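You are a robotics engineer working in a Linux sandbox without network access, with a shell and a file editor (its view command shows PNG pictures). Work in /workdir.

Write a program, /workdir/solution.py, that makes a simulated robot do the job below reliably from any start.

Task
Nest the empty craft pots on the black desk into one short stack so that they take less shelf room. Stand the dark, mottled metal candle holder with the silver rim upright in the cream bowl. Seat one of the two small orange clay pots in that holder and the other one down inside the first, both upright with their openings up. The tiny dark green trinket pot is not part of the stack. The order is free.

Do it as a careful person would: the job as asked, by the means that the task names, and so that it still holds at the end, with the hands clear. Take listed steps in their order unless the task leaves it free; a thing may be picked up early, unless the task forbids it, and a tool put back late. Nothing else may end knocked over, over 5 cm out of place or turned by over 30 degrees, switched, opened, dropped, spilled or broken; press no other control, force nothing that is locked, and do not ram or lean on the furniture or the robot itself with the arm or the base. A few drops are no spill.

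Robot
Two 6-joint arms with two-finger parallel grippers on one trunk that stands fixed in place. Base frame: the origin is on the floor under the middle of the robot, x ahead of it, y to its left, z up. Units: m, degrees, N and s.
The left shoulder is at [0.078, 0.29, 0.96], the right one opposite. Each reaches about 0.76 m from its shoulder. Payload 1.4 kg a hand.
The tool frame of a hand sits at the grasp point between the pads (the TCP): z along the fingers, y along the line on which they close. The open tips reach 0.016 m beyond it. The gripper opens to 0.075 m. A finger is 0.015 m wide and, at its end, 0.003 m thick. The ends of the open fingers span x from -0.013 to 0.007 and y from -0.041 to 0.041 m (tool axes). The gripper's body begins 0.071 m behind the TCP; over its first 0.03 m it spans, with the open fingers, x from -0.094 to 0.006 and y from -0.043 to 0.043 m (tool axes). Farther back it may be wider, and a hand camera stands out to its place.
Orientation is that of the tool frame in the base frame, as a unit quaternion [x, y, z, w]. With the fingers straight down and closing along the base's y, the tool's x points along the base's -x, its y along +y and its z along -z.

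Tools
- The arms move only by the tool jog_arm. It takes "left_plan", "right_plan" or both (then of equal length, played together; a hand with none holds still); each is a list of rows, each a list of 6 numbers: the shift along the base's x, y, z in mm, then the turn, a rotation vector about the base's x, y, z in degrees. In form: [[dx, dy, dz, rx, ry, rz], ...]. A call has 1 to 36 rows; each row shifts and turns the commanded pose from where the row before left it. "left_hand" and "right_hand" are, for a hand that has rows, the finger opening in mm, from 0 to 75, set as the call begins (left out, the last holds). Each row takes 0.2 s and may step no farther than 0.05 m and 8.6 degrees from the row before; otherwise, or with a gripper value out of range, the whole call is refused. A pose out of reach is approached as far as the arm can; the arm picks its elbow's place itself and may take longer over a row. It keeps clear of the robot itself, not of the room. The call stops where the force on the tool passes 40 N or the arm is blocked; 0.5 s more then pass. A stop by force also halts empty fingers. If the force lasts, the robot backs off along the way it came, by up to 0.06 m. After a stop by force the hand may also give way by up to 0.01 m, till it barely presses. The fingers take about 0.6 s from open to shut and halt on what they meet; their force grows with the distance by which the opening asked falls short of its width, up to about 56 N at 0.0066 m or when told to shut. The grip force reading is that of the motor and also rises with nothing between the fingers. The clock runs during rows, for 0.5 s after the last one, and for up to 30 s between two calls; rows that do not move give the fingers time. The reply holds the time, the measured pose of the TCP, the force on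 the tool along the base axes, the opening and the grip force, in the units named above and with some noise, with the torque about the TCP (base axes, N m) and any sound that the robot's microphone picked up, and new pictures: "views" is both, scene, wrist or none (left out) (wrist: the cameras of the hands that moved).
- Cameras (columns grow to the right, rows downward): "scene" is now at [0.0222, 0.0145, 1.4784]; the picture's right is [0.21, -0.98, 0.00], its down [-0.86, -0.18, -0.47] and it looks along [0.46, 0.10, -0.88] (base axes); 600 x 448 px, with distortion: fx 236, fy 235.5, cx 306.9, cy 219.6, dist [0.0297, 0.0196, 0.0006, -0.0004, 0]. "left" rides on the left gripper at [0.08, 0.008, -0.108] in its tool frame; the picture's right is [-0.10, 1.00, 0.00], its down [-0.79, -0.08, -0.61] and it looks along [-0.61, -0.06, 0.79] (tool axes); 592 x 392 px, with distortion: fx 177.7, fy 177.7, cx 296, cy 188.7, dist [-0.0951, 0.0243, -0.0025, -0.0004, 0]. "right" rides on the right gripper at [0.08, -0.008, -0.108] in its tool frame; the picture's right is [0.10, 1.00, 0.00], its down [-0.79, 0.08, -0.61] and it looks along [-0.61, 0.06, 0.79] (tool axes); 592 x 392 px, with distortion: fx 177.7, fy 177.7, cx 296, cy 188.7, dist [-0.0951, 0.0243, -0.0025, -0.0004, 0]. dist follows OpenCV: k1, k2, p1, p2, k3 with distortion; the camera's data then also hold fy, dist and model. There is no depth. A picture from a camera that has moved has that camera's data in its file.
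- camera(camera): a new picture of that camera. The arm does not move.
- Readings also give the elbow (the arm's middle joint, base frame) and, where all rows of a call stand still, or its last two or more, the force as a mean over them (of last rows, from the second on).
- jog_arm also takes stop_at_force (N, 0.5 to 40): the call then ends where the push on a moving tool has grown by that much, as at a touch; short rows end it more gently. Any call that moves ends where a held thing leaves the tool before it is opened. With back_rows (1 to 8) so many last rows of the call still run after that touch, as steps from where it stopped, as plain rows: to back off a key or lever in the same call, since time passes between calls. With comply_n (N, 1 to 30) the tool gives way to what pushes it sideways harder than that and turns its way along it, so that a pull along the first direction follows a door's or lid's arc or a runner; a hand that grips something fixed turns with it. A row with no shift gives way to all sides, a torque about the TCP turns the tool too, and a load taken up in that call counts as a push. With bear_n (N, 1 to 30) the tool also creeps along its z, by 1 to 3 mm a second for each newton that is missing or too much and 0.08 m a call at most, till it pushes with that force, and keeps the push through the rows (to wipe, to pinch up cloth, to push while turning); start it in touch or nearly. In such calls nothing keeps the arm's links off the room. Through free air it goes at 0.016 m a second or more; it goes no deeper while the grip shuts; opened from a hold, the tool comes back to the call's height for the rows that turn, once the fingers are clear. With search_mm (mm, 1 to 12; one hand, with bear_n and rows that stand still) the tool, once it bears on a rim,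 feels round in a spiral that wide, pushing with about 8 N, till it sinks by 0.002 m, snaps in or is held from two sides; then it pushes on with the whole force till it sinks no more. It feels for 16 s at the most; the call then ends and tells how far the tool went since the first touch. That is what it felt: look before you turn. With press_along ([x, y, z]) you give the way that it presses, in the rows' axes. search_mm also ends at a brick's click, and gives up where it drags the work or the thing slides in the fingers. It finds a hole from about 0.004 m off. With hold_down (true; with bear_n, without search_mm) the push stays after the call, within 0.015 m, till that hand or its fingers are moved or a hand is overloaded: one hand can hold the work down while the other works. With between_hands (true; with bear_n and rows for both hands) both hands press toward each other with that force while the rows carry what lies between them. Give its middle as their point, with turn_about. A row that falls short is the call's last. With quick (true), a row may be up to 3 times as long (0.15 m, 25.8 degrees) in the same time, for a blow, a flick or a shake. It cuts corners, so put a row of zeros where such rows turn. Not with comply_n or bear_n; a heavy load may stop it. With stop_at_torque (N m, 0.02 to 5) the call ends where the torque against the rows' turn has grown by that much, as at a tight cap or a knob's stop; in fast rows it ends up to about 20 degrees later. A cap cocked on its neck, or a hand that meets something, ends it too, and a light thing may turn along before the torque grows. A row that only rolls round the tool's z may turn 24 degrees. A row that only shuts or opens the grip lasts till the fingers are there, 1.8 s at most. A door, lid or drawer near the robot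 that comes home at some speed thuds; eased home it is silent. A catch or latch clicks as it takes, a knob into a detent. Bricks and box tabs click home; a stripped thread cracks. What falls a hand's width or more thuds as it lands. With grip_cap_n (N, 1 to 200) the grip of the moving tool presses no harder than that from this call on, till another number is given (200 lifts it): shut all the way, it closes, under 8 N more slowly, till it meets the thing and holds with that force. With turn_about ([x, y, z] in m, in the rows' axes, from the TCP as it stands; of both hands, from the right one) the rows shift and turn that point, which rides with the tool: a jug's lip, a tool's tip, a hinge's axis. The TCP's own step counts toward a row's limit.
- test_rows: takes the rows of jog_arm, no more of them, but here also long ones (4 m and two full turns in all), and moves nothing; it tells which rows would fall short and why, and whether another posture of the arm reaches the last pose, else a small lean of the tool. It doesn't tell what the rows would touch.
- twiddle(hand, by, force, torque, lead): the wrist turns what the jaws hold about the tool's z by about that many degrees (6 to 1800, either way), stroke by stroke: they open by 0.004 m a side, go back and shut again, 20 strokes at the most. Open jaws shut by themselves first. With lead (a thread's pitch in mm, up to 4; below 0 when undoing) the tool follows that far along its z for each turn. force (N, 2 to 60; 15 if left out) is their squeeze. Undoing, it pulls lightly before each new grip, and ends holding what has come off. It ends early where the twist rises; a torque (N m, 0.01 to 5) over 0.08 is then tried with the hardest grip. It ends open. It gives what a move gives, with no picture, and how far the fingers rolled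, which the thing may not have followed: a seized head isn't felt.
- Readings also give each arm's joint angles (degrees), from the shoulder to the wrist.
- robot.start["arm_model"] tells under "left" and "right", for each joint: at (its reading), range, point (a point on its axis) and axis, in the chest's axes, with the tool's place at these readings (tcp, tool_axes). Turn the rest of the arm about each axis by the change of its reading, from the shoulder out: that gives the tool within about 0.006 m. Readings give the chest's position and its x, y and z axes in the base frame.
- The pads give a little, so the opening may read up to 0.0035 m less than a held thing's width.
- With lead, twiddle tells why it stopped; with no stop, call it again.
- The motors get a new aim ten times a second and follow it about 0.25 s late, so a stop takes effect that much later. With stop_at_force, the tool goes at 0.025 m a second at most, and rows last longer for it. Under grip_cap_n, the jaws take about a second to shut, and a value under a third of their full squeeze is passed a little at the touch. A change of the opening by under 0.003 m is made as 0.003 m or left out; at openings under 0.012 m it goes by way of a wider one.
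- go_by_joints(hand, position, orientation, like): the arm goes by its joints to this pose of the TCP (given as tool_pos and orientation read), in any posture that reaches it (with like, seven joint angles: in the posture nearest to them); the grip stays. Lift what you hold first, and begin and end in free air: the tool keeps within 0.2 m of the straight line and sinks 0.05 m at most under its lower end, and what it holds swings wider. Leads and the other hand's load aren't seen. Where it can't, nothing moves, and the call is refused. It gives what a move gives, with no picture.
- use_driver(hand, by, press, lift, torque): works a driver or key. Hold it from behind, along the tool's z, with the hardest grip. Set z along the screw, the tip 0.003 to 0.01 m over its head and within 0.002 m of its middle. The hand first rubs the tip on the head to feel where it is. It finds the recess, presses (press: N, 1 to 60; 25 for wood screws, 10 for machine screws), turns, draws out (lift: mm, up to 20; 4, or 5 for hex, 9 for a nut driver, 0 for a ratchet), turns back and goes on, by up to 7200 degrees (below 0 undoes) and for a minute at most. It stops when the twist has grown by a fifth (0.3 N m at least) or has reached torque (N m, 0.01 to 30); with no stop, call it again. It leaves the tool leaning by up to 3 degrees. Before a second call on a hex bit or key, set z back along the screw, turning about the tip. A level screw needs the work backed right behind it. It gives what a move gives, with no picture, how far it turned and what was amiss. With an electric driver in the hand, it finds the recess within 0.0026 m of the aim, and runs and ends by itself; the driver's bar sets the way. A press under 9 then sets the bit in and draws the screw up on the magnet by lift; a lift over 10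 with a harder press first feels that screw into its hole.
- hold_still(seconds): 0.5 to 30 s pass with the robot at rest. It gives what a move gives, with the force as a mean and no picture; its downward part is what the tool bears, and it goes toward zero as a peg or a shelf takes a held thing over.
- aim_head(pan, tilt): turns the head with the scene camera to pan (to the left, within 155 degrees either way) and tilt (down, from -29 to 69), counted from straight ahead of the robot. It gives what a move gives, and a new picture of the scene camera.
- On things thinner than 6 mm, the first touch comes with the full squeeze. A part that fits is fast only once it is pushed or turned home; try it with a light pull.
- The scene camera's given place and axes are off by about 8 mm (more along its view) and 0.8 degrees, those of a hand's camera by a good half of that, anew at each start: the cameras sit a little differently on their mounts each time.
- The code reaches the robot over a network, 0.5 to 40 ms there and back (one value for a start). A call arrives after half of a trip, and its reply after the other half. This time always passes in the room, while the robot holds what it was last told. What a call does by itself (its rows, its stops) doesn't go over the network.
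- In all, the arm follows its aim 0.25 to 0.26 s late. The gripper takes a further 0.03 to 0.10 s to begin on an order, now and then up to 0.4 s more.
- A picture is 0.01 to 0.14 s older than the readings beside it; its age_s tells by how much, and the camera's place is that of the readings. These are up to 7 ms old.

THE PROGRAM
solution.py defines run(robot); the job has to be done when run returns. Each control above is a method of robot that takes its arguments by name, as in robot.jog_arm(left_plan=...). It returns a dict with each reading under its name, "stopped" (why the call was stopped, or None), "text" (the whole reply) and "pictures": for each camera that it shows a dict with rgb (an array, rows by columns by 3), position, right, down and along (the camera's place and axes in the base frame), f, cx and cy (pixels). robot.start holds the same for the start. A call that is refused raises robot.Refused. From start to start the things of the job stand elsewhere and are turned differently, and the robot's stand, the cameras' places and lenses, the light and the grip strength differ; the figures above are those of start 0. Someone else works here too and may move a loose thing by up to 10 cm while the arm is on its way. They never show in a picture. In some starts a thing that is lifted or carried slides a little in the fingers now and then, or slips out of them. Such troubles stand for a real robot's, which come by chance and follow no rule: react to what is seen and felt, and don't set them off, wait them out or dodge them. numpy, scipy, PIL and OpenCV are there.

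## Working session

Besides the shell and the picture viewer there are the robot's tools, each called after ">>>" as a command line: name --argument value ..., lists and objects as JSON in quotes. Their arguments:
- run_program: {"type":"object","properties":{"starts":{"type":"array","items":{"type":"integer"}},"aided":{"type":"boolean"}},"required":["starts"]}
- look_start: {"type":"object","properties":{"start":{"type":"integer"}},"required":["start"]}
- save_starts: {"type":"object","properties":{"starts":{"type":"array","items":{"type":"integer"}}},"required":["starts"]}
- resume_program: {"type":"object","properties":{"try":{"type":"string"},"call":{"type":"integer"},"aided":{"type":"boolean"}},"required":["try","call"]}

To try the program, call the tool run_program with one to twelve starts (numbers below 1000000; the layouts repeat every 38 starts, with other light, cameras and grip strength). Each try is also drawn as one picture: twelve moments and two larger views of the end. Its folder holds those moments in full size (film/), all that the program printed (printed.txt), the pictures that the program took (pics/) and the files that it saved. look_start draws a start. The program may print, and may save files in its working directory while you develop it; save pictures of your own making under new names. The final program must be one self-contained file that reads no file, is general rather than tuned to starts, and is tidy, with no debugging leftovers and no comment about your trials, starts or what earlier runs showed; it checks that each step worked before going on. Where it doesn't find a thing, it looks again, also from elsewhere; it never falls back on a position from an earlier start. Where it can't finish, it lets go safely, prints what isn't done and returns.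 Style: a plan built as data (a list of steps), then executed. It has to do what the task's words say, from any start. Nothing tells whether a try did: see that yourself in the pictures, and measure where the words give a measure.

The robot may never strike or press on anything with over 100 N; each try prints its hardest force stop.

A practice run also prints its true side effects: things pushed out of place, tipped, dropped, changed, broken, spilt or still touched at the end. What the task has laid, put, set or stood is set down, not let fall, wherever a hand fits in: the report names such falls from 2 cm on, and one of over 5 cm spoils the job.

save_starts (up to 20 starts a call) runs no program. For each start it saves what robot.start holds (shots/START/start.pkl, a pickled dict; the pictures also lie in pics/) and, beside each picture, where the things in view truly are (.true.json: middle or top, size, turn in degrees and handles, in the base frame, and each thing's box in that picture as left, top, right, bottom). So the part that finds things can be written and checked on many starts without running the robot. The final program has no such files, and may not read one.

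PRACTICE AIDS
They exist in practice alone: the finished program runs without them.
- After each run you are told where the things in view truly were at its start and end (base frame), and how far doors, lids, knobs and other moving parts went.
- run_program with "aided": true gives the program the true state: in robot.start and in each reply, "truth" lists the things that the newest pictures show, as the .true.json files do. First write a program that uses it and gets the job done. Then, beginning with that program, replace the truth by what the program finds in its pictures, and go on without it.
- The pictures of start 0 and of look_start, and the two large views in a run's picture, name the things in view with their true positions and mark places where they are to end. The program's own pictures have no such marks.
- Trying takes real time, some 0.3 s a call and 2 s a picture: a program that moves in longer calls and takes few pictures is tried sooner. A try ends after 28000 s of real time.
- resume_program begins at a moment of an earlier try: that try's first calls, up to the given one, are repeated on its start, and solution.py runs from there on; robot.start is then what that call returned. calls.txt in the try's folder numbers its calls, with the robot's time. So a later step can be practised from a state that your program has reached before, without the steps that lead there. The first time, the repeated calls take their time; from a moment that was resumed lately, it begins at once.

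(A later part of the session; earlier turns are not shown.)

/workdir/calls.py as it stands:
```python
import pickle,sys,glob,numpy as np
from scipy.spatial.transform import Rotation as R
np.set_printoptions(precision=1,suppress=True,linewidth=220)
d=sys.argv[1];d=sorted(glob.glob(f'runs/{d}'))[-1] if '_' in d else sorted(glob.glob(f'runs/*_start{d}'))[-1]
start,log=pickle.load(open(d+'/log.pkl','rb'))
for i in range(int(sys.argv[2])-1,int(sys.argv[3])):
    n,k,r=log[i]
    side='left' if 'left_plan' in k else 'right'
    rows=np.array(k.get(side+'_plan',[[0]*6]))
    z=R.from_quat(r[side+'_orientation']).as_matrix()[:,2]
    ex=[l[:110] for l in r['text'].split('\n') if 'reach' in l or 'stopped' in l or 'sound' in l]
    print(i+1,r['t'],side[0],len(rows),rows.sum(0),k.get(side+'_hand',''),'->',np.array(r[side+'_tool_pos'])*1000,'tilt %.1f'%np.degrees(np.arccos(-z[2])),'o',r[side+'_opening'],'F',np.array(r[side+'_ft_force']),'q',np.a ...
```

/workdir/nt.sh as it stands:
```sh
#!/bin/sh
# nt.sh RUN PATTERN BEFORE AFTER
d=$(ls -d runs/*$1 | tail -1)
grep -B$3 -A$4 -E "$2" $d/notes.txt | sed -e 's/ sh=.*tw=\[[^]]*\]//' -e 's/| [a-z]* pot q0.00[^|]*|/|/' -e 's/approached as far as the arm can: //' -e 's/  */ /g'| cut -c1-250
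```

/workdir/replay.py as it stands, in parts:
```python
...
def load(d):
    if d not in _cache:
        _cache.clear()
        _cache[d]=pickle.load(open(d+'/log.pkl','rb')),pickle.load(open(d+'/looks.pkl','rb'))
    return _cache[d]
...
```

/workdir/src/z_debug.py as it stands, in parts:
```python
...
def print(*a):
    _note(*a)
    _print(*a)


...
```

```bash
cd /workdir && export OMP_NUM_THREADS=1 OPENBLAS_NUM_THREADS=1; ./nt.sh 020_start149 "held thing left" 7 1 | head -12; python3 calls.py 149 80 92 | cut -c1-170; python3 - <<'E'
import pickle
start,log=pickle.load(open('runs/020_start149/log.pkl','rb'))
for i in range(84,93):
    print(i+1,log[i][2]['t'],[(t['centre'],t['tilt']) for t in log[i][2].get('truth',[]) if 'clay' in t['name']])
E
./nt.sh 020_start164 "Setback" 7 0 | sed -n '1,60p' | cut -c1-200; python3 t35.py 020 | cut -c1-330
```

```text
L05 c53 r z=0.832 o=5.9 miss=[0 1 0] | holder* q0.85 [560 -61 34] 0d e[-16 -9 -1] 1d n3
L06 c60 r z=0.798 o=5.9 miss=[-2 0 0] | holder* q0.87 [563 -59 0] 1d e[-16 -8 -1] 1d n3
L07 c64 r z=0.873 o=15.9 miss=[-1 0 1] | holder q0.88 [560 -61 0] 0d e[-18 -10 0] 0d n4
== pot holder right [-5. 23. 48.]
L08 c66 r z=0.900 o=20.0 miss=[ -3 -1 -14] | pot q1.00 [514 75 0] 0d e[-21 -10 0] 0d n3
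L09 c72 r z=0.835 o=20.0 miss=[0 0 2] | pot q1.00 [514 75 0] 0d e[-21 -10 0] 0d n3
L10 c83 r z=0.785 o=20.0 miss=[0 0 3] | pot q0.99 [515 76 0] 0d e[-20 -9 0] 0d n2
 !! call 88 t=140.0 ['heard: thud, thud, thud', 'stopped in row 9 (right hand): the held thing left the tool; the commanded pose is now the measured one']
Setback: stopped in row 9 (right hand): the held thing left the tool; the commanded pose is now the measured one
L11 c95 r z=0.888 o=20.0 miss=[ 1 1 -3] | holder q0.93 [557 -63 0] 0d e[-21 -12 0] 0d | pot q0.00 [557 -63 3] 0d e[ -71 -248 4] 0d n3
80 129.5 r 4 [  0.   0. -25.   0.   0.   0.]  -> [515.5 101.8 797.4] tilt 37.8 o 0.02 F [0.8 1.  1.6] q [62.4 57.  23.5 82.7] []
81 130.5 r 2 [-1.  -1.9 -6.5 -0.4  0.2  0.1]  -> [514.1  98.8 787.6] tilt 36.9 o 0.02 F [-2.4 -1.3  0.7] q [63.1 57.4 23.2 82.7] []
82 131.4 r 2 [ 0.3  0.8  2.3  0.2 -0.3 -0.1]  -> [514.3  99.6 787.4] tilt 37.2 o 0.02 F [2.  1.1 0.3] q [63.1 57.7 22.6 82.7] []
83 132.1 r 1 [0. 0. 0. 0. 0. 0.]  -> [514.3  99.6 787.4] tilt 37.2 o 0.02 F [1.6 1.4 0.8] q [63.1 57.8 22.6 82.7] []
84 133.2 r 2 [ 0.3  0.3  0.2 -0.1 -0.  -0. ]  -> [514.3  99.6 787.3] tilt 37.2 o 0.02 F [ 1.7  2.  -0.7] q [63.1 57.8 22.6 82.7] []
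85 134.1 r 2 [ 0.3  0.3  2.8 -0.1 -0.1 -0.1]  -> [514.3  99.5 787.4] tilt 37.2 o 0.02 F [ 0.   0.3 -0.3] q [63.  57.7 22.6 82.7] []
86 135.0 r 2 [ 0.3  0.4  2.7 -0.1 -0.1 -0.1]  -> [514.   99.4 788.8] tilt 36.9 o 0.02 F [-4.1 -4.1  0.8] q [63.1 57.2 23.4 82.9] []
87 137.3 r 7 [0. 0. 0. 0. 0. 0.] 0.0 -> [518.9 100.9 794.5] tilt 37.8 o 0.007 F [-0.2  0.9  0.3] q [63.  56.5 23.3 83.3] []
88 140.0 r 10 [ 0.   0.  79.9  0.   0.   0. ]  -> [513.8  96.6 851.8] tilt 35.6 o 0.0 F [ 0.4  0.8 -0.3] q [59.9 48.3 36.8 83.3] ['row 9 (right hand): the held thing left
89 141.5 r 5 [0. 0. 0. 0. 0. 0.]  -> [513.8  96.6 851.8] tilt 35.6 o 0.0 F [ 0.2 -0.2 -0.1] q [59.9 48.3 36.8 83.3] []
90 143.1 r 4 [0. 0. 0. 0. 0. 0.] 14.0 -> [513.9  96.5 851.8] tilt 35.6 o 0.014 F [0.7 0.  0.5] q [59.9 48.3 36.8 83.3] []
91 144.4 r 4 [ 0.   0.  35.8  0.  -0.   0. ]  -> [513.1  95.8 880.1] tilt 35.1 o 0.014 F [ 0.8 -0.9 -1.4] q [60.1 41.1 44.2 83.2] []
92 150.5 r 28 [-221.9 -551.   135.    -2.4    9.5  -79.4]  -> [ 293.8 -455.2 1023. ] tilt 25.6 o 0.014 F [ 2.5 -1.3  1.8] q [-11.5 106.1  59.9  87.6] []
85 134.1 [([0.535, 0.085, 0.763], 0), ([0.628, 0.185, 0.763], 0)]
86 135.0 [([0.535, 0.085, 0.763], 0), ([0.628, 0.185, 0.763], 0)]
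87 137.3 [([0.537, 0.089, 0.766], 9), ([0.628, 0.185, 0.763], 0)]
88 140.0 [([0.599, -0.238, 0.058], 108), ([0.628, 0.185, 0.763], 0)]
89 141.5 [([0.67, -0.575, 0.02], 82), ([0.628, 0.185, 0.763], 0)]
90 143.1 [([0.67, -0.575, 0.02], 82), ([0.628, 0.185, 0.763], 0)]
91 144.4 [([0.67, -0.575, 0.02], 82), ([0.628, 0.185, 0.763], 0)]
92 150.5 [([0.67, -0.575, 0.02], 82), ([0.628, 0.185, 0.763], 0)]
93 151.5 [([0.67, -0.575, 0.02], 82), ([0.628, 0.185, 0.763], 0)]
L07 c61 r z=0.845 o=61.4 miss=[1 1 7] | pot q1.00 [381 242 0] 0d e[-1 -4 0] 0d n1
== holder None right [-47. -1. 47.]
L08 c63 r z=0.880 o=61.4 miss=[ 0 -3 4] | holder q0.97 [ 808 -159 0] 0d e[5 1 0] 0d n1
L09 c65 r z=0.895 o=61.4 miss=[ -2 0 -13] | holder q0.89 [ 806 -154 0] 0d e[3 6 0] 0d n1
L10 c73 r z=0.818 o=61.4 miss=[1 0 4] | holder q0.98 [ 806 -154 0] 0d e[3 6 0] 0d n1
 !! call 77 t=140.3 ['right hand out of reach, row 1 (row 1: the arm is stretched; short by 0.009 m and 2.0 degrees)']
 !! call 78 t=141.6 ['right hand out of reach, row 1 (row 1: the arm is stretched; short by 0.008 m and 2.0 degrees)', 'stopped in row 2 (right hand): the arm was blocked; the commanded pose is now th
Setback: stopped in row 2 (right hand): the arm was blocked; the commanded pose is now the measured one
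--
L24 c134 r z=0.878 o=2.3 miss=[ -6 1 -15] | holder* q0.77 [389 -7 76] 10d e[ 1 0 14] 10d n2
L25 c138 r z=0.836 o=2.3 miss=[2 0 0] | holder* q0.72 [378 -2 34] 0d e[ 0 -1 12] 1d n2
L26 c144 r z=0.815 o=2.2 miss=[ -1 0 -10] | holder* q0.72 [381 0 13] 1d e[ 0 -2 12] 2d n2
L27 c148 r z=0.835 o=2.2 miss=[0 0 1] | holder* q0.75 [380 0 32] 0d e[ 0 -2 12] 1d n2
L28 c156 r z=0.815 o=2.2 miss=[ 0 0 -3] | holder* q0.71 [381 0 13] 1d e[-1 -2 12] 2d n2
L29 c161 r z=0.836 o=2.2 miss=[ 0 -1 0] | holder* q0.70 [380 0 34] 0d e[-1 -1 13] 1d n2
L30 c168 r z=0.815 o=2.2 miss=[ 0 0 -3] | holder* q0.76 [382 -1 13] 2d e[ 1 -2 12] 1d n2
Setback: the holder does not go down
--
L32 c175 r z=0.869 o=2.2 miss=[-3 -2 -1] | holder* q0.78 [383 -17 67] 1d e[ 0 -1 12] 1d n2
L33 c178 r z=0.836 o=2.2 miss=[-1 0 0] | holder* q0.70 [381 -21 34] 0d e[-1 -1 12] 1d n2
L34 c183 r z=0.814 o=2.2 miss=[-1 1 -2] | holder* q0.77 [382 -22 13] 1d e[ 1 -2 13] 0d n2
L35 c190 r z=0.836 o=2.2 miss=[2 1 0] | holder* q0.72 [378 -21 34] 1d e[ 1 -2 13] 1d n2
L36 c197 r z=0.816 o=2.2 miss=[ 0 0 -3] | holder* q0.73 [380 -20 14] 0d e[ 1 -3 13] 1d n2
L37 c201 r z=0.835 o=2.2 miss=[0 1 1] | holder* q0.70 [380 -21 33] 0d e[ 1 -2 13] 1d n2
L38 c208 r z=0.815 o=2.2 miss=[-1 0 -3] | holder* q0.74 [381 -20 13] 0d e[ 0 -2 12] 1d n2
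Setback: the holder does not go down
--
L40 c215 r z=0.866 o=2.2 miss=[0 1 2] | holder* q0.79 [380 -21 64] 0d e[-1 0 13] 1d n2
L41 c218 r z=0.836 o=2.2 miss=[0 0 0] | holder* q0.71 [380 -20 34] 0d e[ 0 0 12] 1d n2
L42 c224 r z=0.814 o=2.2 miss=[-1 -1 -8] | holder* q0.77 [384 -21 12] 2d e[ 1 -2 12] 0d n2
L43 c228 r z=0.836 o=2.2 miss=[1 1 0] | holder* q0.70 [378 -21 34] 1d e[ 1 -2 13] 1d n2
L44 c236 r z=0.815 o=2.2 miss=[ -2 -2 -10] | holder* q0.70 [383 -18 13] 0d e[ 0 -2 12] 2d n2
L45 c240 r z=0.835 o=2.2 miss=[0 0 1] | holder* q0.66 [379 -20 32] 0d e[ 1 -3 12] 2d n2
L46 c249 r z=0.815 o=2.2 miss=[ 0 0 -9] | holder* q0.74 [381 -20 13] 0d e[ 1 -2 12] 2d n2
Setback: the holder does not go down
--
tumble3 6s pot q1.08 tilt 0 yaw 0 [374. 252. 764.] truth ([0.382, 0.246, 0.763], 0)
map [('bowl', 705, 75, 0, None), ('holder', 381, -21, 0, None), ('pot', 601, -10, 0, None), ('pot', 380, 245, 0, None), ('trinket', 605, 205, 0, None), ('trinket', 940, -570, 0, None), ('trinket', 580
plan 5s: pot>holder l12; pot>pot r42; holder>bowl l57
== pot holder left [-3. 23. 50.]
L57 c285 l z=0.894 o=20.5 miss=[ 4 -3 1] | pot q1.00 [376 251 0] 0d e[-6 5 0] 0d n3
L58 c288 l z=0.836 o=20.5 miss=[1 0 2] | pot q0.00 [376 251 0] 0d e[ 16 -57 0] 0d n2
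L59 c289 l z=0.835 o=20.5 miss=[1 0 2] | pot q0.00 [376 251 0] 0d e[ 16 -57 0] 0d n2
Setback: the pot is not where it was
020_start117 holder r711 t59 z783 (-2,-24)>(-21,16) (-2,-2)>(-22,15) (22,-12)>(1,4) L>(0,0) (-1,2)>(-3,-5) o34>(3,5)[4] (-30,-6)>(-28,-2)[32] o13>(-31,-7)[53] (-7,-8)>(-42,-23)[79] o0>(-35,-11)[63] o2.1 depth 10
020_start147 bowl r655 t45 z779 (0,-24)>(-15,19) (-2,-1)>(-16,20) (17,-19)>(0,0) L>(0,0) (0,0)>(0,-1) o16>(0,-0) (-8,-1)>(-5,-7)[9] o13>(-5,-7)[11] (-2,-2)>(-7,-10)[15] o0>(-8,-12)[22] o5.3 depth 22
020_start155 holder r709 t60 z779 (-1,-24)>(-22,14) (22,-12)>(4,8) (-2,-2)>(0,0) L>(0,0) (-0,2)>(-0,-1) o34>(4,11) (-30,-6)>(-24,6)[26] (0,-4)>(-24,6)[26] o13>(-25,3)[45] (-7,-8)>(-36,-14)[75] o0>(-33,-8)[63] o2.2 depth 14
020_start162 holder r701 t59 z782 (-2,-25)>(-22,13) (22,-12)>(4,7) (-3,-3)>(0,0) L>(0,0) (-3,2)>(-3,-4) o34>(2,6) (-30,-6)>(-34,-12)[45] o13>(-36,-14)[64] (-7,-8)>(-44,-25)[80] o0>(-39,-13)[61] o2.3 depth 25
020_start163 holder r672 t52 z787 L>(-20,39) (-1,-24)>(-20,16) (20,-15)>(-0,-0) L>(0,0) (-1,1)>(-0,-0) o27>(3,5) (0,-5)>(3,5) (-30,-3)>(-27,-8)[36] o13>(-29,-12)[48] (-6,-4)>(-40,-26)[73] o0>(-33,-11)[54] o2.4 depth 21
020_start164 holder r692 t58 z784 (22,-12)>(6,19) (-3,-11)>(3,10) (-2,-7)>(0,0) L>(0,0) (-1,1)>(-3,-4) o34>(3,5) (-30,-6)>(-25,-1)[25] o13>(-29,-4)[47] (-7,-8)>(-37,-16)[68] o0>(-36,-13)[63] o2.3 depth 19
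020_start170 holder r673 t52 z784 (4,0)>(-21,14) (20,-15)>(2,1) (-3,0)>(0,0) L>(0,0) (0,1)>(0,-0) o27>(3,6)[13] (-30,-3)>(-36,-19)[77] o13>(-36,-19)[72] (-6,-4)>(-43,-23)[77] o0>(-36,-6)[54] o3.2 depth 11
020_start171 holder r722 t62 z784 L>(-19,35) (-2,-23)>(-22,7) (22,-12)>(0,0) L>(0,0) (-3,1)>(-2,-6) o34>(3,6) (0,-3)>(2,6) (-30,-6)>(-24,-0)[27] o13>(-28,-6)[51] (-7,-8)>(-39,-25)[81] o0>(-33,-13)[64] o2.0 depth 13
020_start193 holder r706 t59 z780 (-1,-24)>(-21,17) (22,-12)>(5,12) (-4,-5)>(-0,0) L>(0,0) (-1,1)>(-1,-1) o34>(4,8) (-30,-6)>(-26,3)[27] o13>(-28,-1)[47] (-7,-8)>(-42,-21)[79] o0>(-36,-10)[63] o2.3 depth 18
```

```bash
cd /workdir && ls && wc -l src/*.py && cat build.sh && cat src/b_hand.py
```

```text
__pycache__
build.sh
calls.py
cam.py
chain.pkl
chain.py
chain2.pkl
chain2.py
collect.py
ds.py
fit0.py
fits.pkl
getheads.py
heads.pkl
jlag.py
kin.py
lay.py
lk.py
mkvar.py
mont.py
nt.sh
old
ov.py
pics
replay.py
runs
shots
slip.py
solution.py
src
start0
t1.py
t10.py
t11.py
t12.py
t13.py
t14.py
t15.py
t16.py
t17.py
t18.py
t19.py
t2.py
t20.py
t21.py
t22.py
t23.py
t24.py
t25.py
t26.py
t27.py
t28.py
t29.py
t3.py
t30.py
t31.py
t32.py
t33.py
t34.py
t35.py
t4.py
t5.py
t6.py
t7.py
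t8.py
t9.py
top.py
tplan.py
v
var
  472 src/a_vision.py
  326 src/b_hand.py
  183 src/c_plan.py
  406 src/d_job.py
   25 src/x_probe.py
   41 src/y_mess.py
  118 src/z_debug.py
 1571 total
#!/bin/sh
cd /workdir
F="src/a_vision.py src/b_hand.py src/c_plan.py src/d_job.py"
if [ "$1" = clean ]; then cat $F > solution.py
elif [ "$1" = mess ]; then cat $F src/z_debug.py src/y_mess.py > solution.py
else cat $F src/z_debug.py > solution.py; fi
python3 -m py_compile solution.py


# -------------------------------------------------------------------- hands

TIP = 0.016
FINGER_Z = (-0.060, -0.026, -0.018, -0.010, -0.002, 0.006, 0.014)
FINGER_THICK = (0.027, 0.0134, 0.0099, 0.0071, 0.0058, 0.0043, 0.0029)
HAND_DOUBT = np.r_[0.012, 0.012, 0.006, np.radians([3, 3, 3])]
LOAD_LEEWAY = leeway((0.004, 0.002, 0.004), (5, 6, 8))
LOAD_SLIDES = grid(range(-2, 3), [0], range(-2, 4), range(-2, 3), range(-3, 4), range(-3, 4))
STILL = [0.0] * 6


class Setback(Exception):
    """A step did not go as planned."""


def finger(sign, opening, margin=0.0):
    """Corners of one finger, a wedge that flares away from the camera (tool frame)."""
    corners = []
    for z, thick, back in ((TIP + margin, 0.003, 0.009), (-0.010, 0.007, 0.022), (-0.066, 0.029, 0.088)):
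        corners += [[x, sign * (opening / 2 + y), z] for x in (0.007, -back) for y in (-margin, thick + margin)]
    return np.array(corners)


def wrist_angles(rot):
    """Tilt ahead, tilt aside and roll of a tool, in the axes of an arm that faces along x (radians)."""
    return Rotation.from_matrix(attitude(0, 0).T @ rot).as_euler("YXZ") * [-1, 1, 1]


class Hand:
    """One arm.  Its poses are true ones in the map: the reading plus the error seen by its camera."""

    def __init__(self, robot, side):
        self.robot, self.side = robot, side
        self.sign = 1 if side == "left" else -1
        self.reply = robot.start
        points = np.array(robot.start["arm_model"][side]["point"]) + robot.start["chest position"]
        self.base = np.r_[points[0][:2], points[1][2]]
        self.shift, self.twist, self.mount = np.zeros(3), np.eye(3), np.zeros(3)
        self.doubt = np.diag(HAND_DOUBT ** 2)
        self.goal = self.seen_from = self.reading()
        self.load = self.held = self.planned = self.view = None

    def reading(self):
        return (np.array(self.reply[f"{self.side}_tool_pos"], float),
                Rotation.from_quat(self.reply[f"{self.side}_orientation"]).as_matrix())

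    @property
    def pos(self):
        return self.reading()[0] + self.shift

    @property
    def rot(self):
        return self.reading()[1] @ self.twist

    @property
    def opening(self):
        return self.reply[f"{self.side}_opening"]

    @property
    def support(self):
        """The upward force on the tool, with the joints' friction in it."""
        return self.reply[f"{self.side}_ft_force"][2]

    def bearing(self, point):
        return np.degrees(np.arctan2(point[1] - self.base[1], point[0] - self.base[0]))

    def room(self, pos, rot):
        """How far each of these poses lies within the arm's reach; the joints' angles count 4 mm a degree."""
        pos, rot = np.reshape(pos - self.shift, (-1, 3)), np.reshape(rot @ self.twist.T, (-1, 3, 3))
        wrist = pos - rot @ [0.0446, 0, 0.1663] - self.base
        radius = np.hypot(*wrist[:, :2].T)
        facing = turn(np.outer(np.arctan2(wrist[:, 1], wrist[:, 0]), UP))
        tilt, aside, roll = wrist_angles(facing.transpose(0, 2, 1) @ rot).T
        ahead, above = radius - 0.074 * np.sin(tilt) - 0.020, wrist[:, 2] + 0.074 * np.cos(tilt)
        upper, lower, stretch = 0.264, 0.2522, np.hypot(ahead, above)
        bend = np.arccos(np.clip((stretch ** 2 - upper ** 2 - lower ** 2) / (2 * upper * lower), -1, 1))
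        rise = np.arctan2(above, ahead) + np.arctan2(lower * np.sin(bend), upper + lower * np.cos(bend))
        joints = np.abs(np.degrees([rise - bend - tilt, aside, roll]).T + [76.2, 0, 0])
        return np.c_[upper + lower - stretch, stretch - 0.16, ahead - 0.05, 0.004 * ([86, 68, 115] - joints)].min(1)

    # -- moving

    def jog(self, rows, **options):
        if "opening" in options:
            options[f"{self.side}_hand"] = float(np.clip(options.pop("opening") * 1000, 0, 75))
        try:
            self.reply = self.robot.jog_arm(**{f"{self.side}_plan": rows}, **options)
            trouble = self.reply["stopped"]
        except self.robot.Refused as refusal:
            trouble = f"the {self.side} arm refuses: {refusal}"
        if trouble or "out of reach" in self.reply["text"]:
            self.goal = self.reading()
        if trouble:
            raise Setback(trouble)

    def go(self, pos, rot, pace=0.025, **options):
        """Swing round the shoulder to a pose, by at most pace metres a row."""
        ends = (self.goal, (pos - self.shift, rot @ self.twist.T))
        first, last = (np.r_[apart(p, self.base), p[2], np.radians(self.bearing(p)),
                             wrist_angles(turn(-UP * np.radians(self.bearing(p))) @ r)] for p, r in ends)
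        change = np.abs(last - first)
        way = np.linalg.norm(change[:3] * [1, 1, max(first[0], last[0])])
        count = int(max(way, 0.24 * change[2:].sum()) / pace) + 1
        shares = np.linspace(0, 1, count + 1)
        if count > 3:
            shares = np.r_[0, 0.3, np.arange(1, count), count - 0.3, count] / count
        poses = []
        for radius, z, bearing, tilt, aside, roll in first + np.outer(shares, last - first):
            poses.append((np.r_[(self.base + radius * heading(np.degrees(bearing)))[:2], z],
                          Rotation.from_euler("ZY", [bearing, np.pi - tilt]).as_matrix()
                          @ Rotation.from_euler("XZ", [aside, roll]).as_matrix()))
        rows = [self.row(a, b) for a, b in zip(poses, poses[1:])] + [STILL]
        self.goal = ends[1]
        for start in range(0, len(rows), 36):
            self.jog(rows[start:start + 36], **options)

    @staticmethod
    def row(a, b):
        return np.r_[(b[0] - a[0]) * 1000, np.degrees(rotvec(b[1] @ a[1].T))].tolist()

    def reach(self, pos, rot, within, pace=0.025, tries=6, borne=np.inf, heavy=False):
        """Go to a pose, then make up for friction and sag until it is met within so much or the hand is borne.
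        A heavy hand is left to sag: once its joints are drawn upward, the least push lifts it."""
        self.go(pos, rot, pace)
        for _ in range(tries):
            self.goal = pos - self.shift, rot @ self.twist.T
            row = np.array(self.row(self.reading(), self.goal))
            if heavy:
                row[2] = min(row[2], 0)
            miss = max(np.linalg.norm(row[:3]) / 1000, 0.04 * np.radians(np.linalg.norm(row[3:])))
            if miss < within or self.support > borne:
                break
            self.jog([(row * min(0.9, 0.012 / miss, 3 / max(np.linalg.norm(row[3:]), 0.1))).tolist(), STILL])

    def lower(self, pos, rot, within, deepest):
        """Go down to a pose, and on past it until the load rests; then ease the push."""
        borne, depth = self.support + 5, -0.012
        self.reach(pos - UP * depth, rot, within, 0.006, 2, borne)
        while self.support < borne and depth < deepest:
            height, depth = self.pos[2], depth + (0.007 if depth < 0 else 0.003)
            self.go(pos - UP * depth, rot, 0.006)
            if depth > 0.004 and height - self.pos[2] < 0.0008:
                break
        self.go(pos - UP * min(depth - 0.005, 0), rot, 0.006)

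    def haul(self, pos, rot, opening):
        """Narrow the fingers onto a rim and draw it along to a pose, without letting it lift the hand."""
        for move in (partial(self.set_fingers, opening), partial(self.go, pos, rot, 0.005)):
            move()
            lifted = self.reading()[0][2] - self.goal[0][2]
            if lifted > 0.003:
                self.jog([[0, 0, -1000 * min(lifted, 0.012), 0, 0, 0], STILL])

    def withdraw(self, way, length, pace=0.008):
        """Go off in a straight line, from the height at which the hand has come to rest."""
        pos, rot = self.goal
        self.reach(np.r_[pos[:2] + self.shift[:2], self.pos[2]] + length * way, rot @ self.twist, 0.008, pace, 3)

    def set_fingers(self, opening, **options):
        self.jog([STILL] * 4, opening=opening, **options)

    # -- seeing

    def picture(self):
        """A fresh picture, with the camera's place given in the tool frame."""
        self.jog([STILL], views="wrist")
        view = View(self.reply["pictures"][self.side])
        pos, rot = self.reading()
        view.pos, view.rot = (view.pos - pos) @ rot + self.mount, rot.T @ view.rot
        return view

    def calibrate(self):
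        """Find where the camera sits from the fingers' outer edges, open and nearly shut."""
        z = np.linspace(0.013, -0.026, 16)
        shots = []
        for opening in (0.015, 0.075):
            self.set_fingers(opening)
            view = self.picture()
            view.pos -= self.mount
            for sign in (1, -1):
                y = self.opening / 2 + np.interp(z, FINGER_Z, FINGER_THICK)
                points = np.c_[np.full(len(z), 0.006), sign * y, z]
                steps = np.gradient(view.pixels(points), axis=0)
                normals = sign * steps[:, ::-1] * [1, -1] / np.linalg.norm(steps, axis=1)[:, None]
                tip = [[0.006, sign * (self.opening / 2 + 0.002), TIP]] * 3
                shots.append((view, np.vstack([points, tip]), np.vstack([normals, [[0, -1]] * 3])))
        best = np.zeros(3)
        for step, count in ((0.001, 11), (0.00025, 6)):
            offsets = best + step * grid(*[np.arange(-count, count + 1)] * 3)
            falls = []
            for view, points, normals in shots:
                pixels = view.pixels(points - offsets[:, None])
                inner, outer = (view.sample(view.cues["dark"], pixels + k * normals) for k in (-0.9, 0.9))
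                falls.append(np.tanh((inner - outer) / 0.5).mean(1))
            index = np.argmax(np.mean(falls, 0) - 150 * (offsets ** 2).sum(1))
            best = offsets[index]
        self.mount = best
        return min(fall[index] for fall in falls)

    def look(self, things, target=None, span=24):
        """Fit the things in sight, the load and the hand's own error; gives each one's quality."""
        view = self.view = self.picture()
        for sign in (1, -1):
            corners = finger(sign, self.opening, 0.002)
            view.cover(corners[:8])
            view.cover(corners[4:])
        view.cover(grid([0.008, -0.094], [-0.045, 0.045], [-0.060, -0.10]))
        eye = view.pos, view.rot

        def follow():
            view.pos, view.rot = self.pos + self.rot @ eye[0], self.rot @ eye[1]
            self.carry(things)

        follow()
        wanted = target and target.root
        matches = {}
        for thing in things:
            central = unit(thing.middle - view.pos) @ view.rot[:, 2] > 0.62
            bystander = central and not thing.on and thing.shape is not TRINKET
            if (thing is wanted or bystander) and thing is not self.load:
                fit = spot(view, thing, without(things, thing), span)
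                if (fit.quality > 0.5 and fit.share > 0.2) if thing is wanted else (fit.quality > 0.72 and fit.share > 0.6):
                    matches[thing] = fit.match
        seen = self.adjust(view, follow, things, matches, wanted)
        if self.load:
            seen[self.load] = self.check_load(view, things)
        for thing in sorted(things, key=lambda t: t.pos[2]):
            covered = any(t.on is thing and t.shape is thing.shape for t in things)
            if thing.on and thing.root is wanted and not covered:
                fit = fit_seated(view, thing, without(things, thing))
                if fit.quality > 0.55 and fit.share > 0.3:
                    thing.move(fit.thing, things)
                    seen[thing] = fit.quality
                    if thing.on.shape is POT:
                        thing.on.pos = np.r_[thing.pos[:2], thing.on.pos[2]]
        return seen

    def adjust(self, view, follow, things, matches, wanted):
        """Least squares over the hand's error and the places of the matched things on the desk."""
        pos, rot = self.reading()
        travel = np.linalg.norm(pos - self.seen_from[0]) + 0.3 * np.linalg.norm(rotvec(rot @ self.seen_from[1].T))
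        doubt = self.doubt + np.diag((HAND_DOUBT * min(0.8, 0.1 + 2.5 * travel)) ** 2)
        shift, twist = self.shift, self.twist
        guesses = {t: replace(t) for t in matches}
        while True:
            self.shift, self.twist = shift, twist
            for thing, guess in guesses.items():
                thing.move(guess, things)
            follow()
            if not matches:
                return {}
            size = 6 + 2 * len(matches)
            prior = np.diag(np.r_[np.zeros(6), np.repeat([0.015 if t is wanted else 0.005 for t in matches], 2) ** -2.0])
            prior[:6, :6] = np.linalg.inv(doubt)
            for round_, tolerance in enumerate((50, 20, 3, 1.5, 1, 1, 1)):
                normal = prior.copy()
                pull = prior @ np.concatenate([self.shift - shift, rotvec(self.twist @ twist.T)]
                                              + [(t.pos - guesses[t].pos)[:2] for t in matches])
                for k, thing in enumerate(matches, 3):
                    if round_ in (3, 5):
                        features = matches[thing].outline.features
                        matches[thing] = Match.of(view, thing, without(things, thing), 2, features) or matches[thing]
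                    world, misses, slopes = matches[thing].slopes(view, thing)
                    jacobian = np.zeros((len(misses), size))
                    jacobian[:, :6] = -np.c_[slopes, np.cross(world - self.pos, slopes) @ rot]
                    jacobian[:, 2 * k:2 * k + 2] = slopes[:, :2]
                    weighted = jacobian.T * (0.4 * matches[thing].weights / (1 + (misses / tolerance) ** 2))
                    normal += weighted @ jacobian
                    pull += weighted @ misses
                step = -np.linalg.solve(normal, pull)
                self.shift, self.twist = self.shift + step[:3], turn(step[3:6]) @ self.twist
                for k, thing in enumerate(matches, 3):
                    thing.move(replace(thing, pos=thing.pos + np.r_[step[2 * k:2 * k + 2], 0]), things)
                follow()
            quality = {t: match.quality(view, t) for t, match in matches.items()}
            flaws = {t: 0.45 - quality[t] if t is wanted
                     else max(0.65 - quality[t], 20 * (apart(t.pos, guesses[t].pos) - 0.012)) for t in matches}
            worst = max(flaws, key=flaws.get)
            if flaws[worst] <= 0:
                self.doubt = np.linalg.inv(normal)[:6, :6]
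                self.seen_from = pos, rot
                return quality
            del matches[worst]

    # -- carrying

    def hold(self, thing):
        """Note how a thing sits in the fingers."""
        self.load = thing
        self.held = replace(thing, pos=(thing.pos - self.pos) @ self.rot, axis=thing.axis @ self.rot)

    @property
    def holds(self):
        return self.load is not None and self.opening > 0.0008

    @property
    def grip(self):
        """The planned grip as it has turned out."""
        rot = turn(swing(self.planned.rot @ self.held.axis, UP)) @ self.planned.rot
        return replace(self.planned, pos=-rot @ self.held.pos, rot=rot)

    def carry(self, things):
        if self.load:
            self.load.move(replace(self.held, pos=self.pos + self.rot @ self.held.pos, axis=self.rot @ self.held.axis),
                           things)

    def check_load(self, view, things):
        """Follow the load as it slides between the pads or turns about them; gives the quality of its fit."""
        load, others = self.load, without(things, self.load)
        match = Match.of(view, load, others, 2)
        if match is None:
            return 0.0
        arm = load.middle - self.pos - 0.006 * self.rot[:, 2]
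        modes = np.block([[self.rot, np.cross(self.rot.T, arm).T], [np.zeros((3, 3)), self.rot]]) @ LOAD_LEEWAY
        slides = LOAD_SLIDES @ modes.T
        slid = nudged(load, slides[contrasts(view, load, others, slides).argmax()])
        near, far = snap(view, load, others, modes / 2), snap(view, slid, others, modes / 2)
        best = Fit(replace(load), match, match.quality(view, load))
        for fit, gain in ((near, 0.05), (far, 0.15)):
            if fit.quality > max(best.quality + gain, 0.55) and fit.share > 0.35:
                best = fit
        load.move(best.thing, things)
        self.hold(load)
        return best.quality
```

```bash
cd /workdir && cat src/c_plan.py
```

```text
# --------------------------------------------------------------------- plan

CAMERA_BOX = grid([0.072, 0.106], [-0.026, 0.026], [-0.137, -0.103])
PALM = grid([0.006, -0.094], [-0.043, 0, 0.043], [-0.071, -0.10])
STRAIGHT, TURNS, ALL_ROUND = (0,), (0, 15, -15, 30, -30, 50, -50, 75, -75), tuple(range(-180, 180, 10))
HOVER = 0.1
STEP_COST = 1.5


@lru_cache(None)
def hand_body(opening):
    """Points on the camera, the palm and along the fingers' edges (tool frame)."""
    fingers = [finger(sign, opening) for sign in (1, -1)]
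    return np.vstack([CAMERA_BOX, PALM, *(np.linspace(f[:8], f[4:], 5).reshape(-1, 3) for f in fingers)])


@dataclass(frozen=True)
class Grip:
    """The hand's pose on an upright thing that has its foot at the origin, and the fingers' opening."""
    pos: np.ndarray
    rot: np.ndarray
    opening: float

    @classmethod
    def at(cls, point, depth, opening, tilt, roll=0.0):
        """The fingers lean forward by tilt and have this point between them, depth behind their tips."""
        rot = attitude(0, tilt, roll)
        return cls(point - rot @ [-0.001, 0, TIP - depth], rot, opening)

    def pose(self, thing, yaw):
        """The hand's pose on a thing, turned about its axis by yaw (one or several)."""
        about = turn(swing(UP, thing.axis)) @ turn(np.multiply.outer(np.radians(yaw), UP))
        return thing.pos + about @ self.pos, about @ self.rot

    def leaned(self, degrees, shape):
        """The same grip with the thing tipped toward the robot on the edge of its foot."""
        tip = turn([0, -np.radians(degrees), 0])
        return replace(self, pos=tip @ self.pos + UP * shape.foot * np.sin(np.radians(degrees)), rot=tip @ self.rot)

    def gap(self, pos, rot, obstacles):
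        """The room left between the hand in this pose and the desk or the obstacles."""
        points = hand_body(self.opening) @ rot.T + pos
        return min([points[:, 2].min() - DESK + 0.008] + [o.distance(points) for o in obstacles])


@dataclass(frozen=True)
class Way:
    """A way to move a thing: how the fingers get round it and how they then hold it.
    Where these differ, the hand first hauls the rim toward itself, which tips the wall into the fingers."""
    cost: float
    take: Grip
    hold: Grip
    turns: tuple
    haul: tuple = ()
    lean: float = 0.0

    @property
    def pinches(self):
        """Whether one finger goes inside, so that the wall lies between the two."""
        return self.hold.opening < 0.04

    def retreat(self, thing, yaw):
        """The direction in which the fingers come off the thing."""
        if self.haul:
            return -self.take.pose(thing, yaw)[1][:, 2]
        return thing.axis if self.pinches else UP


def near_wall_way(shape, tilt, roll):
    """The way to take a far holder or bowl by the wall that faces the robot."""
    flare, height, opening, lean = (0, 0.047, 0.06, 0) if shape is HOLDER else (22, 0.038, 0.04, 8)
    slope, rim = np.radians(tilt - flare), np.array([0.003 - shape.radius, 0, shape.height])
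    clear = TIP * np.sin(slope) - opening / 2 * np.cos(slope) + 0.01
    take = Grip.at((0.002 - shape.radius - max(clear, 0), 0, height), TIP, opening, tilt, roll)
    hold = Grip.at(rim, 0.018, 0.02, flare, roll)
    pull = hold.leaned(tilt - flare, shape).pos - [shape.foot * (1 - np.cos(slope)), 0, 0] - take.pos
    on_rim = max(2 * abs((rim - take.pos) @ take.rot[:, 1]) - 0.003, 0.016)
    haul = Grip(take.pos + pull * [0.7, 0, 0.35], take.rot, on_rim), Grip(take.pos + 0.85 * pull, take.rot, 0.013)
    return Way(1.5 + (tilt / 50) ** 6, take, hold, STRAIGHT, haul, lean)


@lru_cache(None)
def ways(shape, base, laden, toppled):
    """The ways to move a thing into a base of that shape (None: onto the desk)."""
    found = []
    for tilt in range(-145, 146, 10) if toppled else range(12, 63, 5):
        if shape is POT and base is HOLDER:
            grips, easy = [Grip.at((0, side * 0.023, 0.042), 0.008, 0.02, tilt) for side in (1, -1) if tilt < 40], 28
        elif shape is POT:
            heights = (0.041, 0.022) if abs(tilt) > 120 else (0.041,)
            grips, easy = [Grip.at((0, 0, height), 0.012, 0.075, tilt) for height in heights], 150 if toppled else 50
        else:
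            shallower = 0.004 * np.sin(np.radians(tilt))
            grips, easy = [Grip.at((shallower, side * 0.039, 0.052 + abs(shallower)), 0.011, 0.014 if laden else 0.022, tilt)
                           for side in (1, -1) if shape is HOLDER and abs(tilt) < 63], 55
        found += [Way((tilt / easy) ** 4, grip, grip, ALL_ROUND if toppled else TURNS) for grip in grips]
    if shape is not POT and not (base or laden or toppled):
        found += [near_wall_way(shape, tilt, roll) for tilt, roll in grid(range(32, 63, 5), (90, -90))]
    return sorted(found, key=lambda way: way.cost)


def stance(hand, grip, thing, obstacles, rise, turns):
    """The cost and the turn with which a hand best has this grip on a thing.  Tight places cost more,
    and most of all a pose that is in reach only if the map errs on the far side."""
    yaws = hand.bearing(thing.pos) + np.array(turns)
    pos, rot = grip.pose(thing, yaws)
    room = np.minimum(hand.room(pos, rot), hand.room(pos + UP * rise, rot) + 0.003)
    costs = (np.abs(turns) / (100 if thing.tilt < TOPPLED else 1000)
             + (np.maximum(0.03 - room, 0) / 0.015) ** 2 + 6 * (room < 0.004))
    best = np.inf, None
    for index in np.argsort(costs):
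        if room[index] > -0.012 and costs[index] < best[0]:
            gap = grip.gap(pos[index], rot[index], obstacles)
            cost = costs[index] + (max(0.022 - gap, 0) / 0.012) ** 2
            if gap > 0.003 and cost < best[0]:
                best = cost, yaws[index]
    return best


@dataclass
class Step:
    """Take a thing and seat it in base, or put it at a spot on the desk with this axis."""
    thing: Thing
    base: Thing = None
    spot: np.ndarray = None
    axis: np.ndarray = field(default_factory=UP.copy)
    hand: Hand = None
    way: Way = None

    def goal(self, base):
        return replace(self.thing, pos=base.seat, axis=UP) if base else self.thing.rested(self.spot, self.axis)


def obstacles(things, *besides):
    roots = [t.root for t in besides if t]
    return [t for t in things if t.root not in roots]


def clearance(spot_, thing, things):
    """The room between a thing at this spot and all else."""
    return min(apart(spot_, o.middle) - o.shape.radius for o in obstacles(things, thing)) - thing.shape.radius


def equip(step, hands, world):
    """Choose a step's hand and way.  world maps each thing to its state at that time, and is moved on."""
    things, thing, base = list(world.values()), world[step.thing], world.get(step.base)
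    goal = step.goal(base)
    riders = [t for t in things if t.rides(thing)]
    lowest = np.inf
    if not base and clearance(step.spot, thing, things) < (0.003 if thing.shape is BOWL else 0.035):
        return lowest
    for way in ways(thing.shape, base and base.shape, bool(riders), max(thing.tilt, goal.tilt) > TOPPLED):
        for hand in hands:
            total = STEP_COST + way.cost
            if riders:
                outward = way.take.pose(thing, hand.bearing(thing.pos))[0] - thing.top
                total += 0.2 + 20 * unit(outward) @ (riders[-1].top - thing.top)
            for grip in (way.take, *way.haul[-1:]):
                if total < lowest:
                    total += stance(hand, grip, thing, obstacles(things, thing), HOVER, way.turns)[0]
            if total < lowest:
                grip = way.hold.leaned(way.lean, thing.shape)
                total += stance(hand, grip, goal, obstacles(things, thing, base), 0.06, way.turns)[0]
            if total < lowest:
                lowest, step.hand, step.way = total, hand, way
    thing.move(goal, things)
    thing.on = base
    return lowest


def rehearse(steps, hands, things, limit=np.inf):
    """The cost of a list of steps, played through on a copy of the things."""
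    world = {t: replace(t) for t in things}
    for copy in world.values():
        copy.on = world.get(copy.on)
    total = 0.0
    for done, step in enumerate(steps, 1):
        total += equip(step, hands, world)
        if total + STEP_COST * (len(steps) - done) >= limit:
            return np.inf
    return total
```

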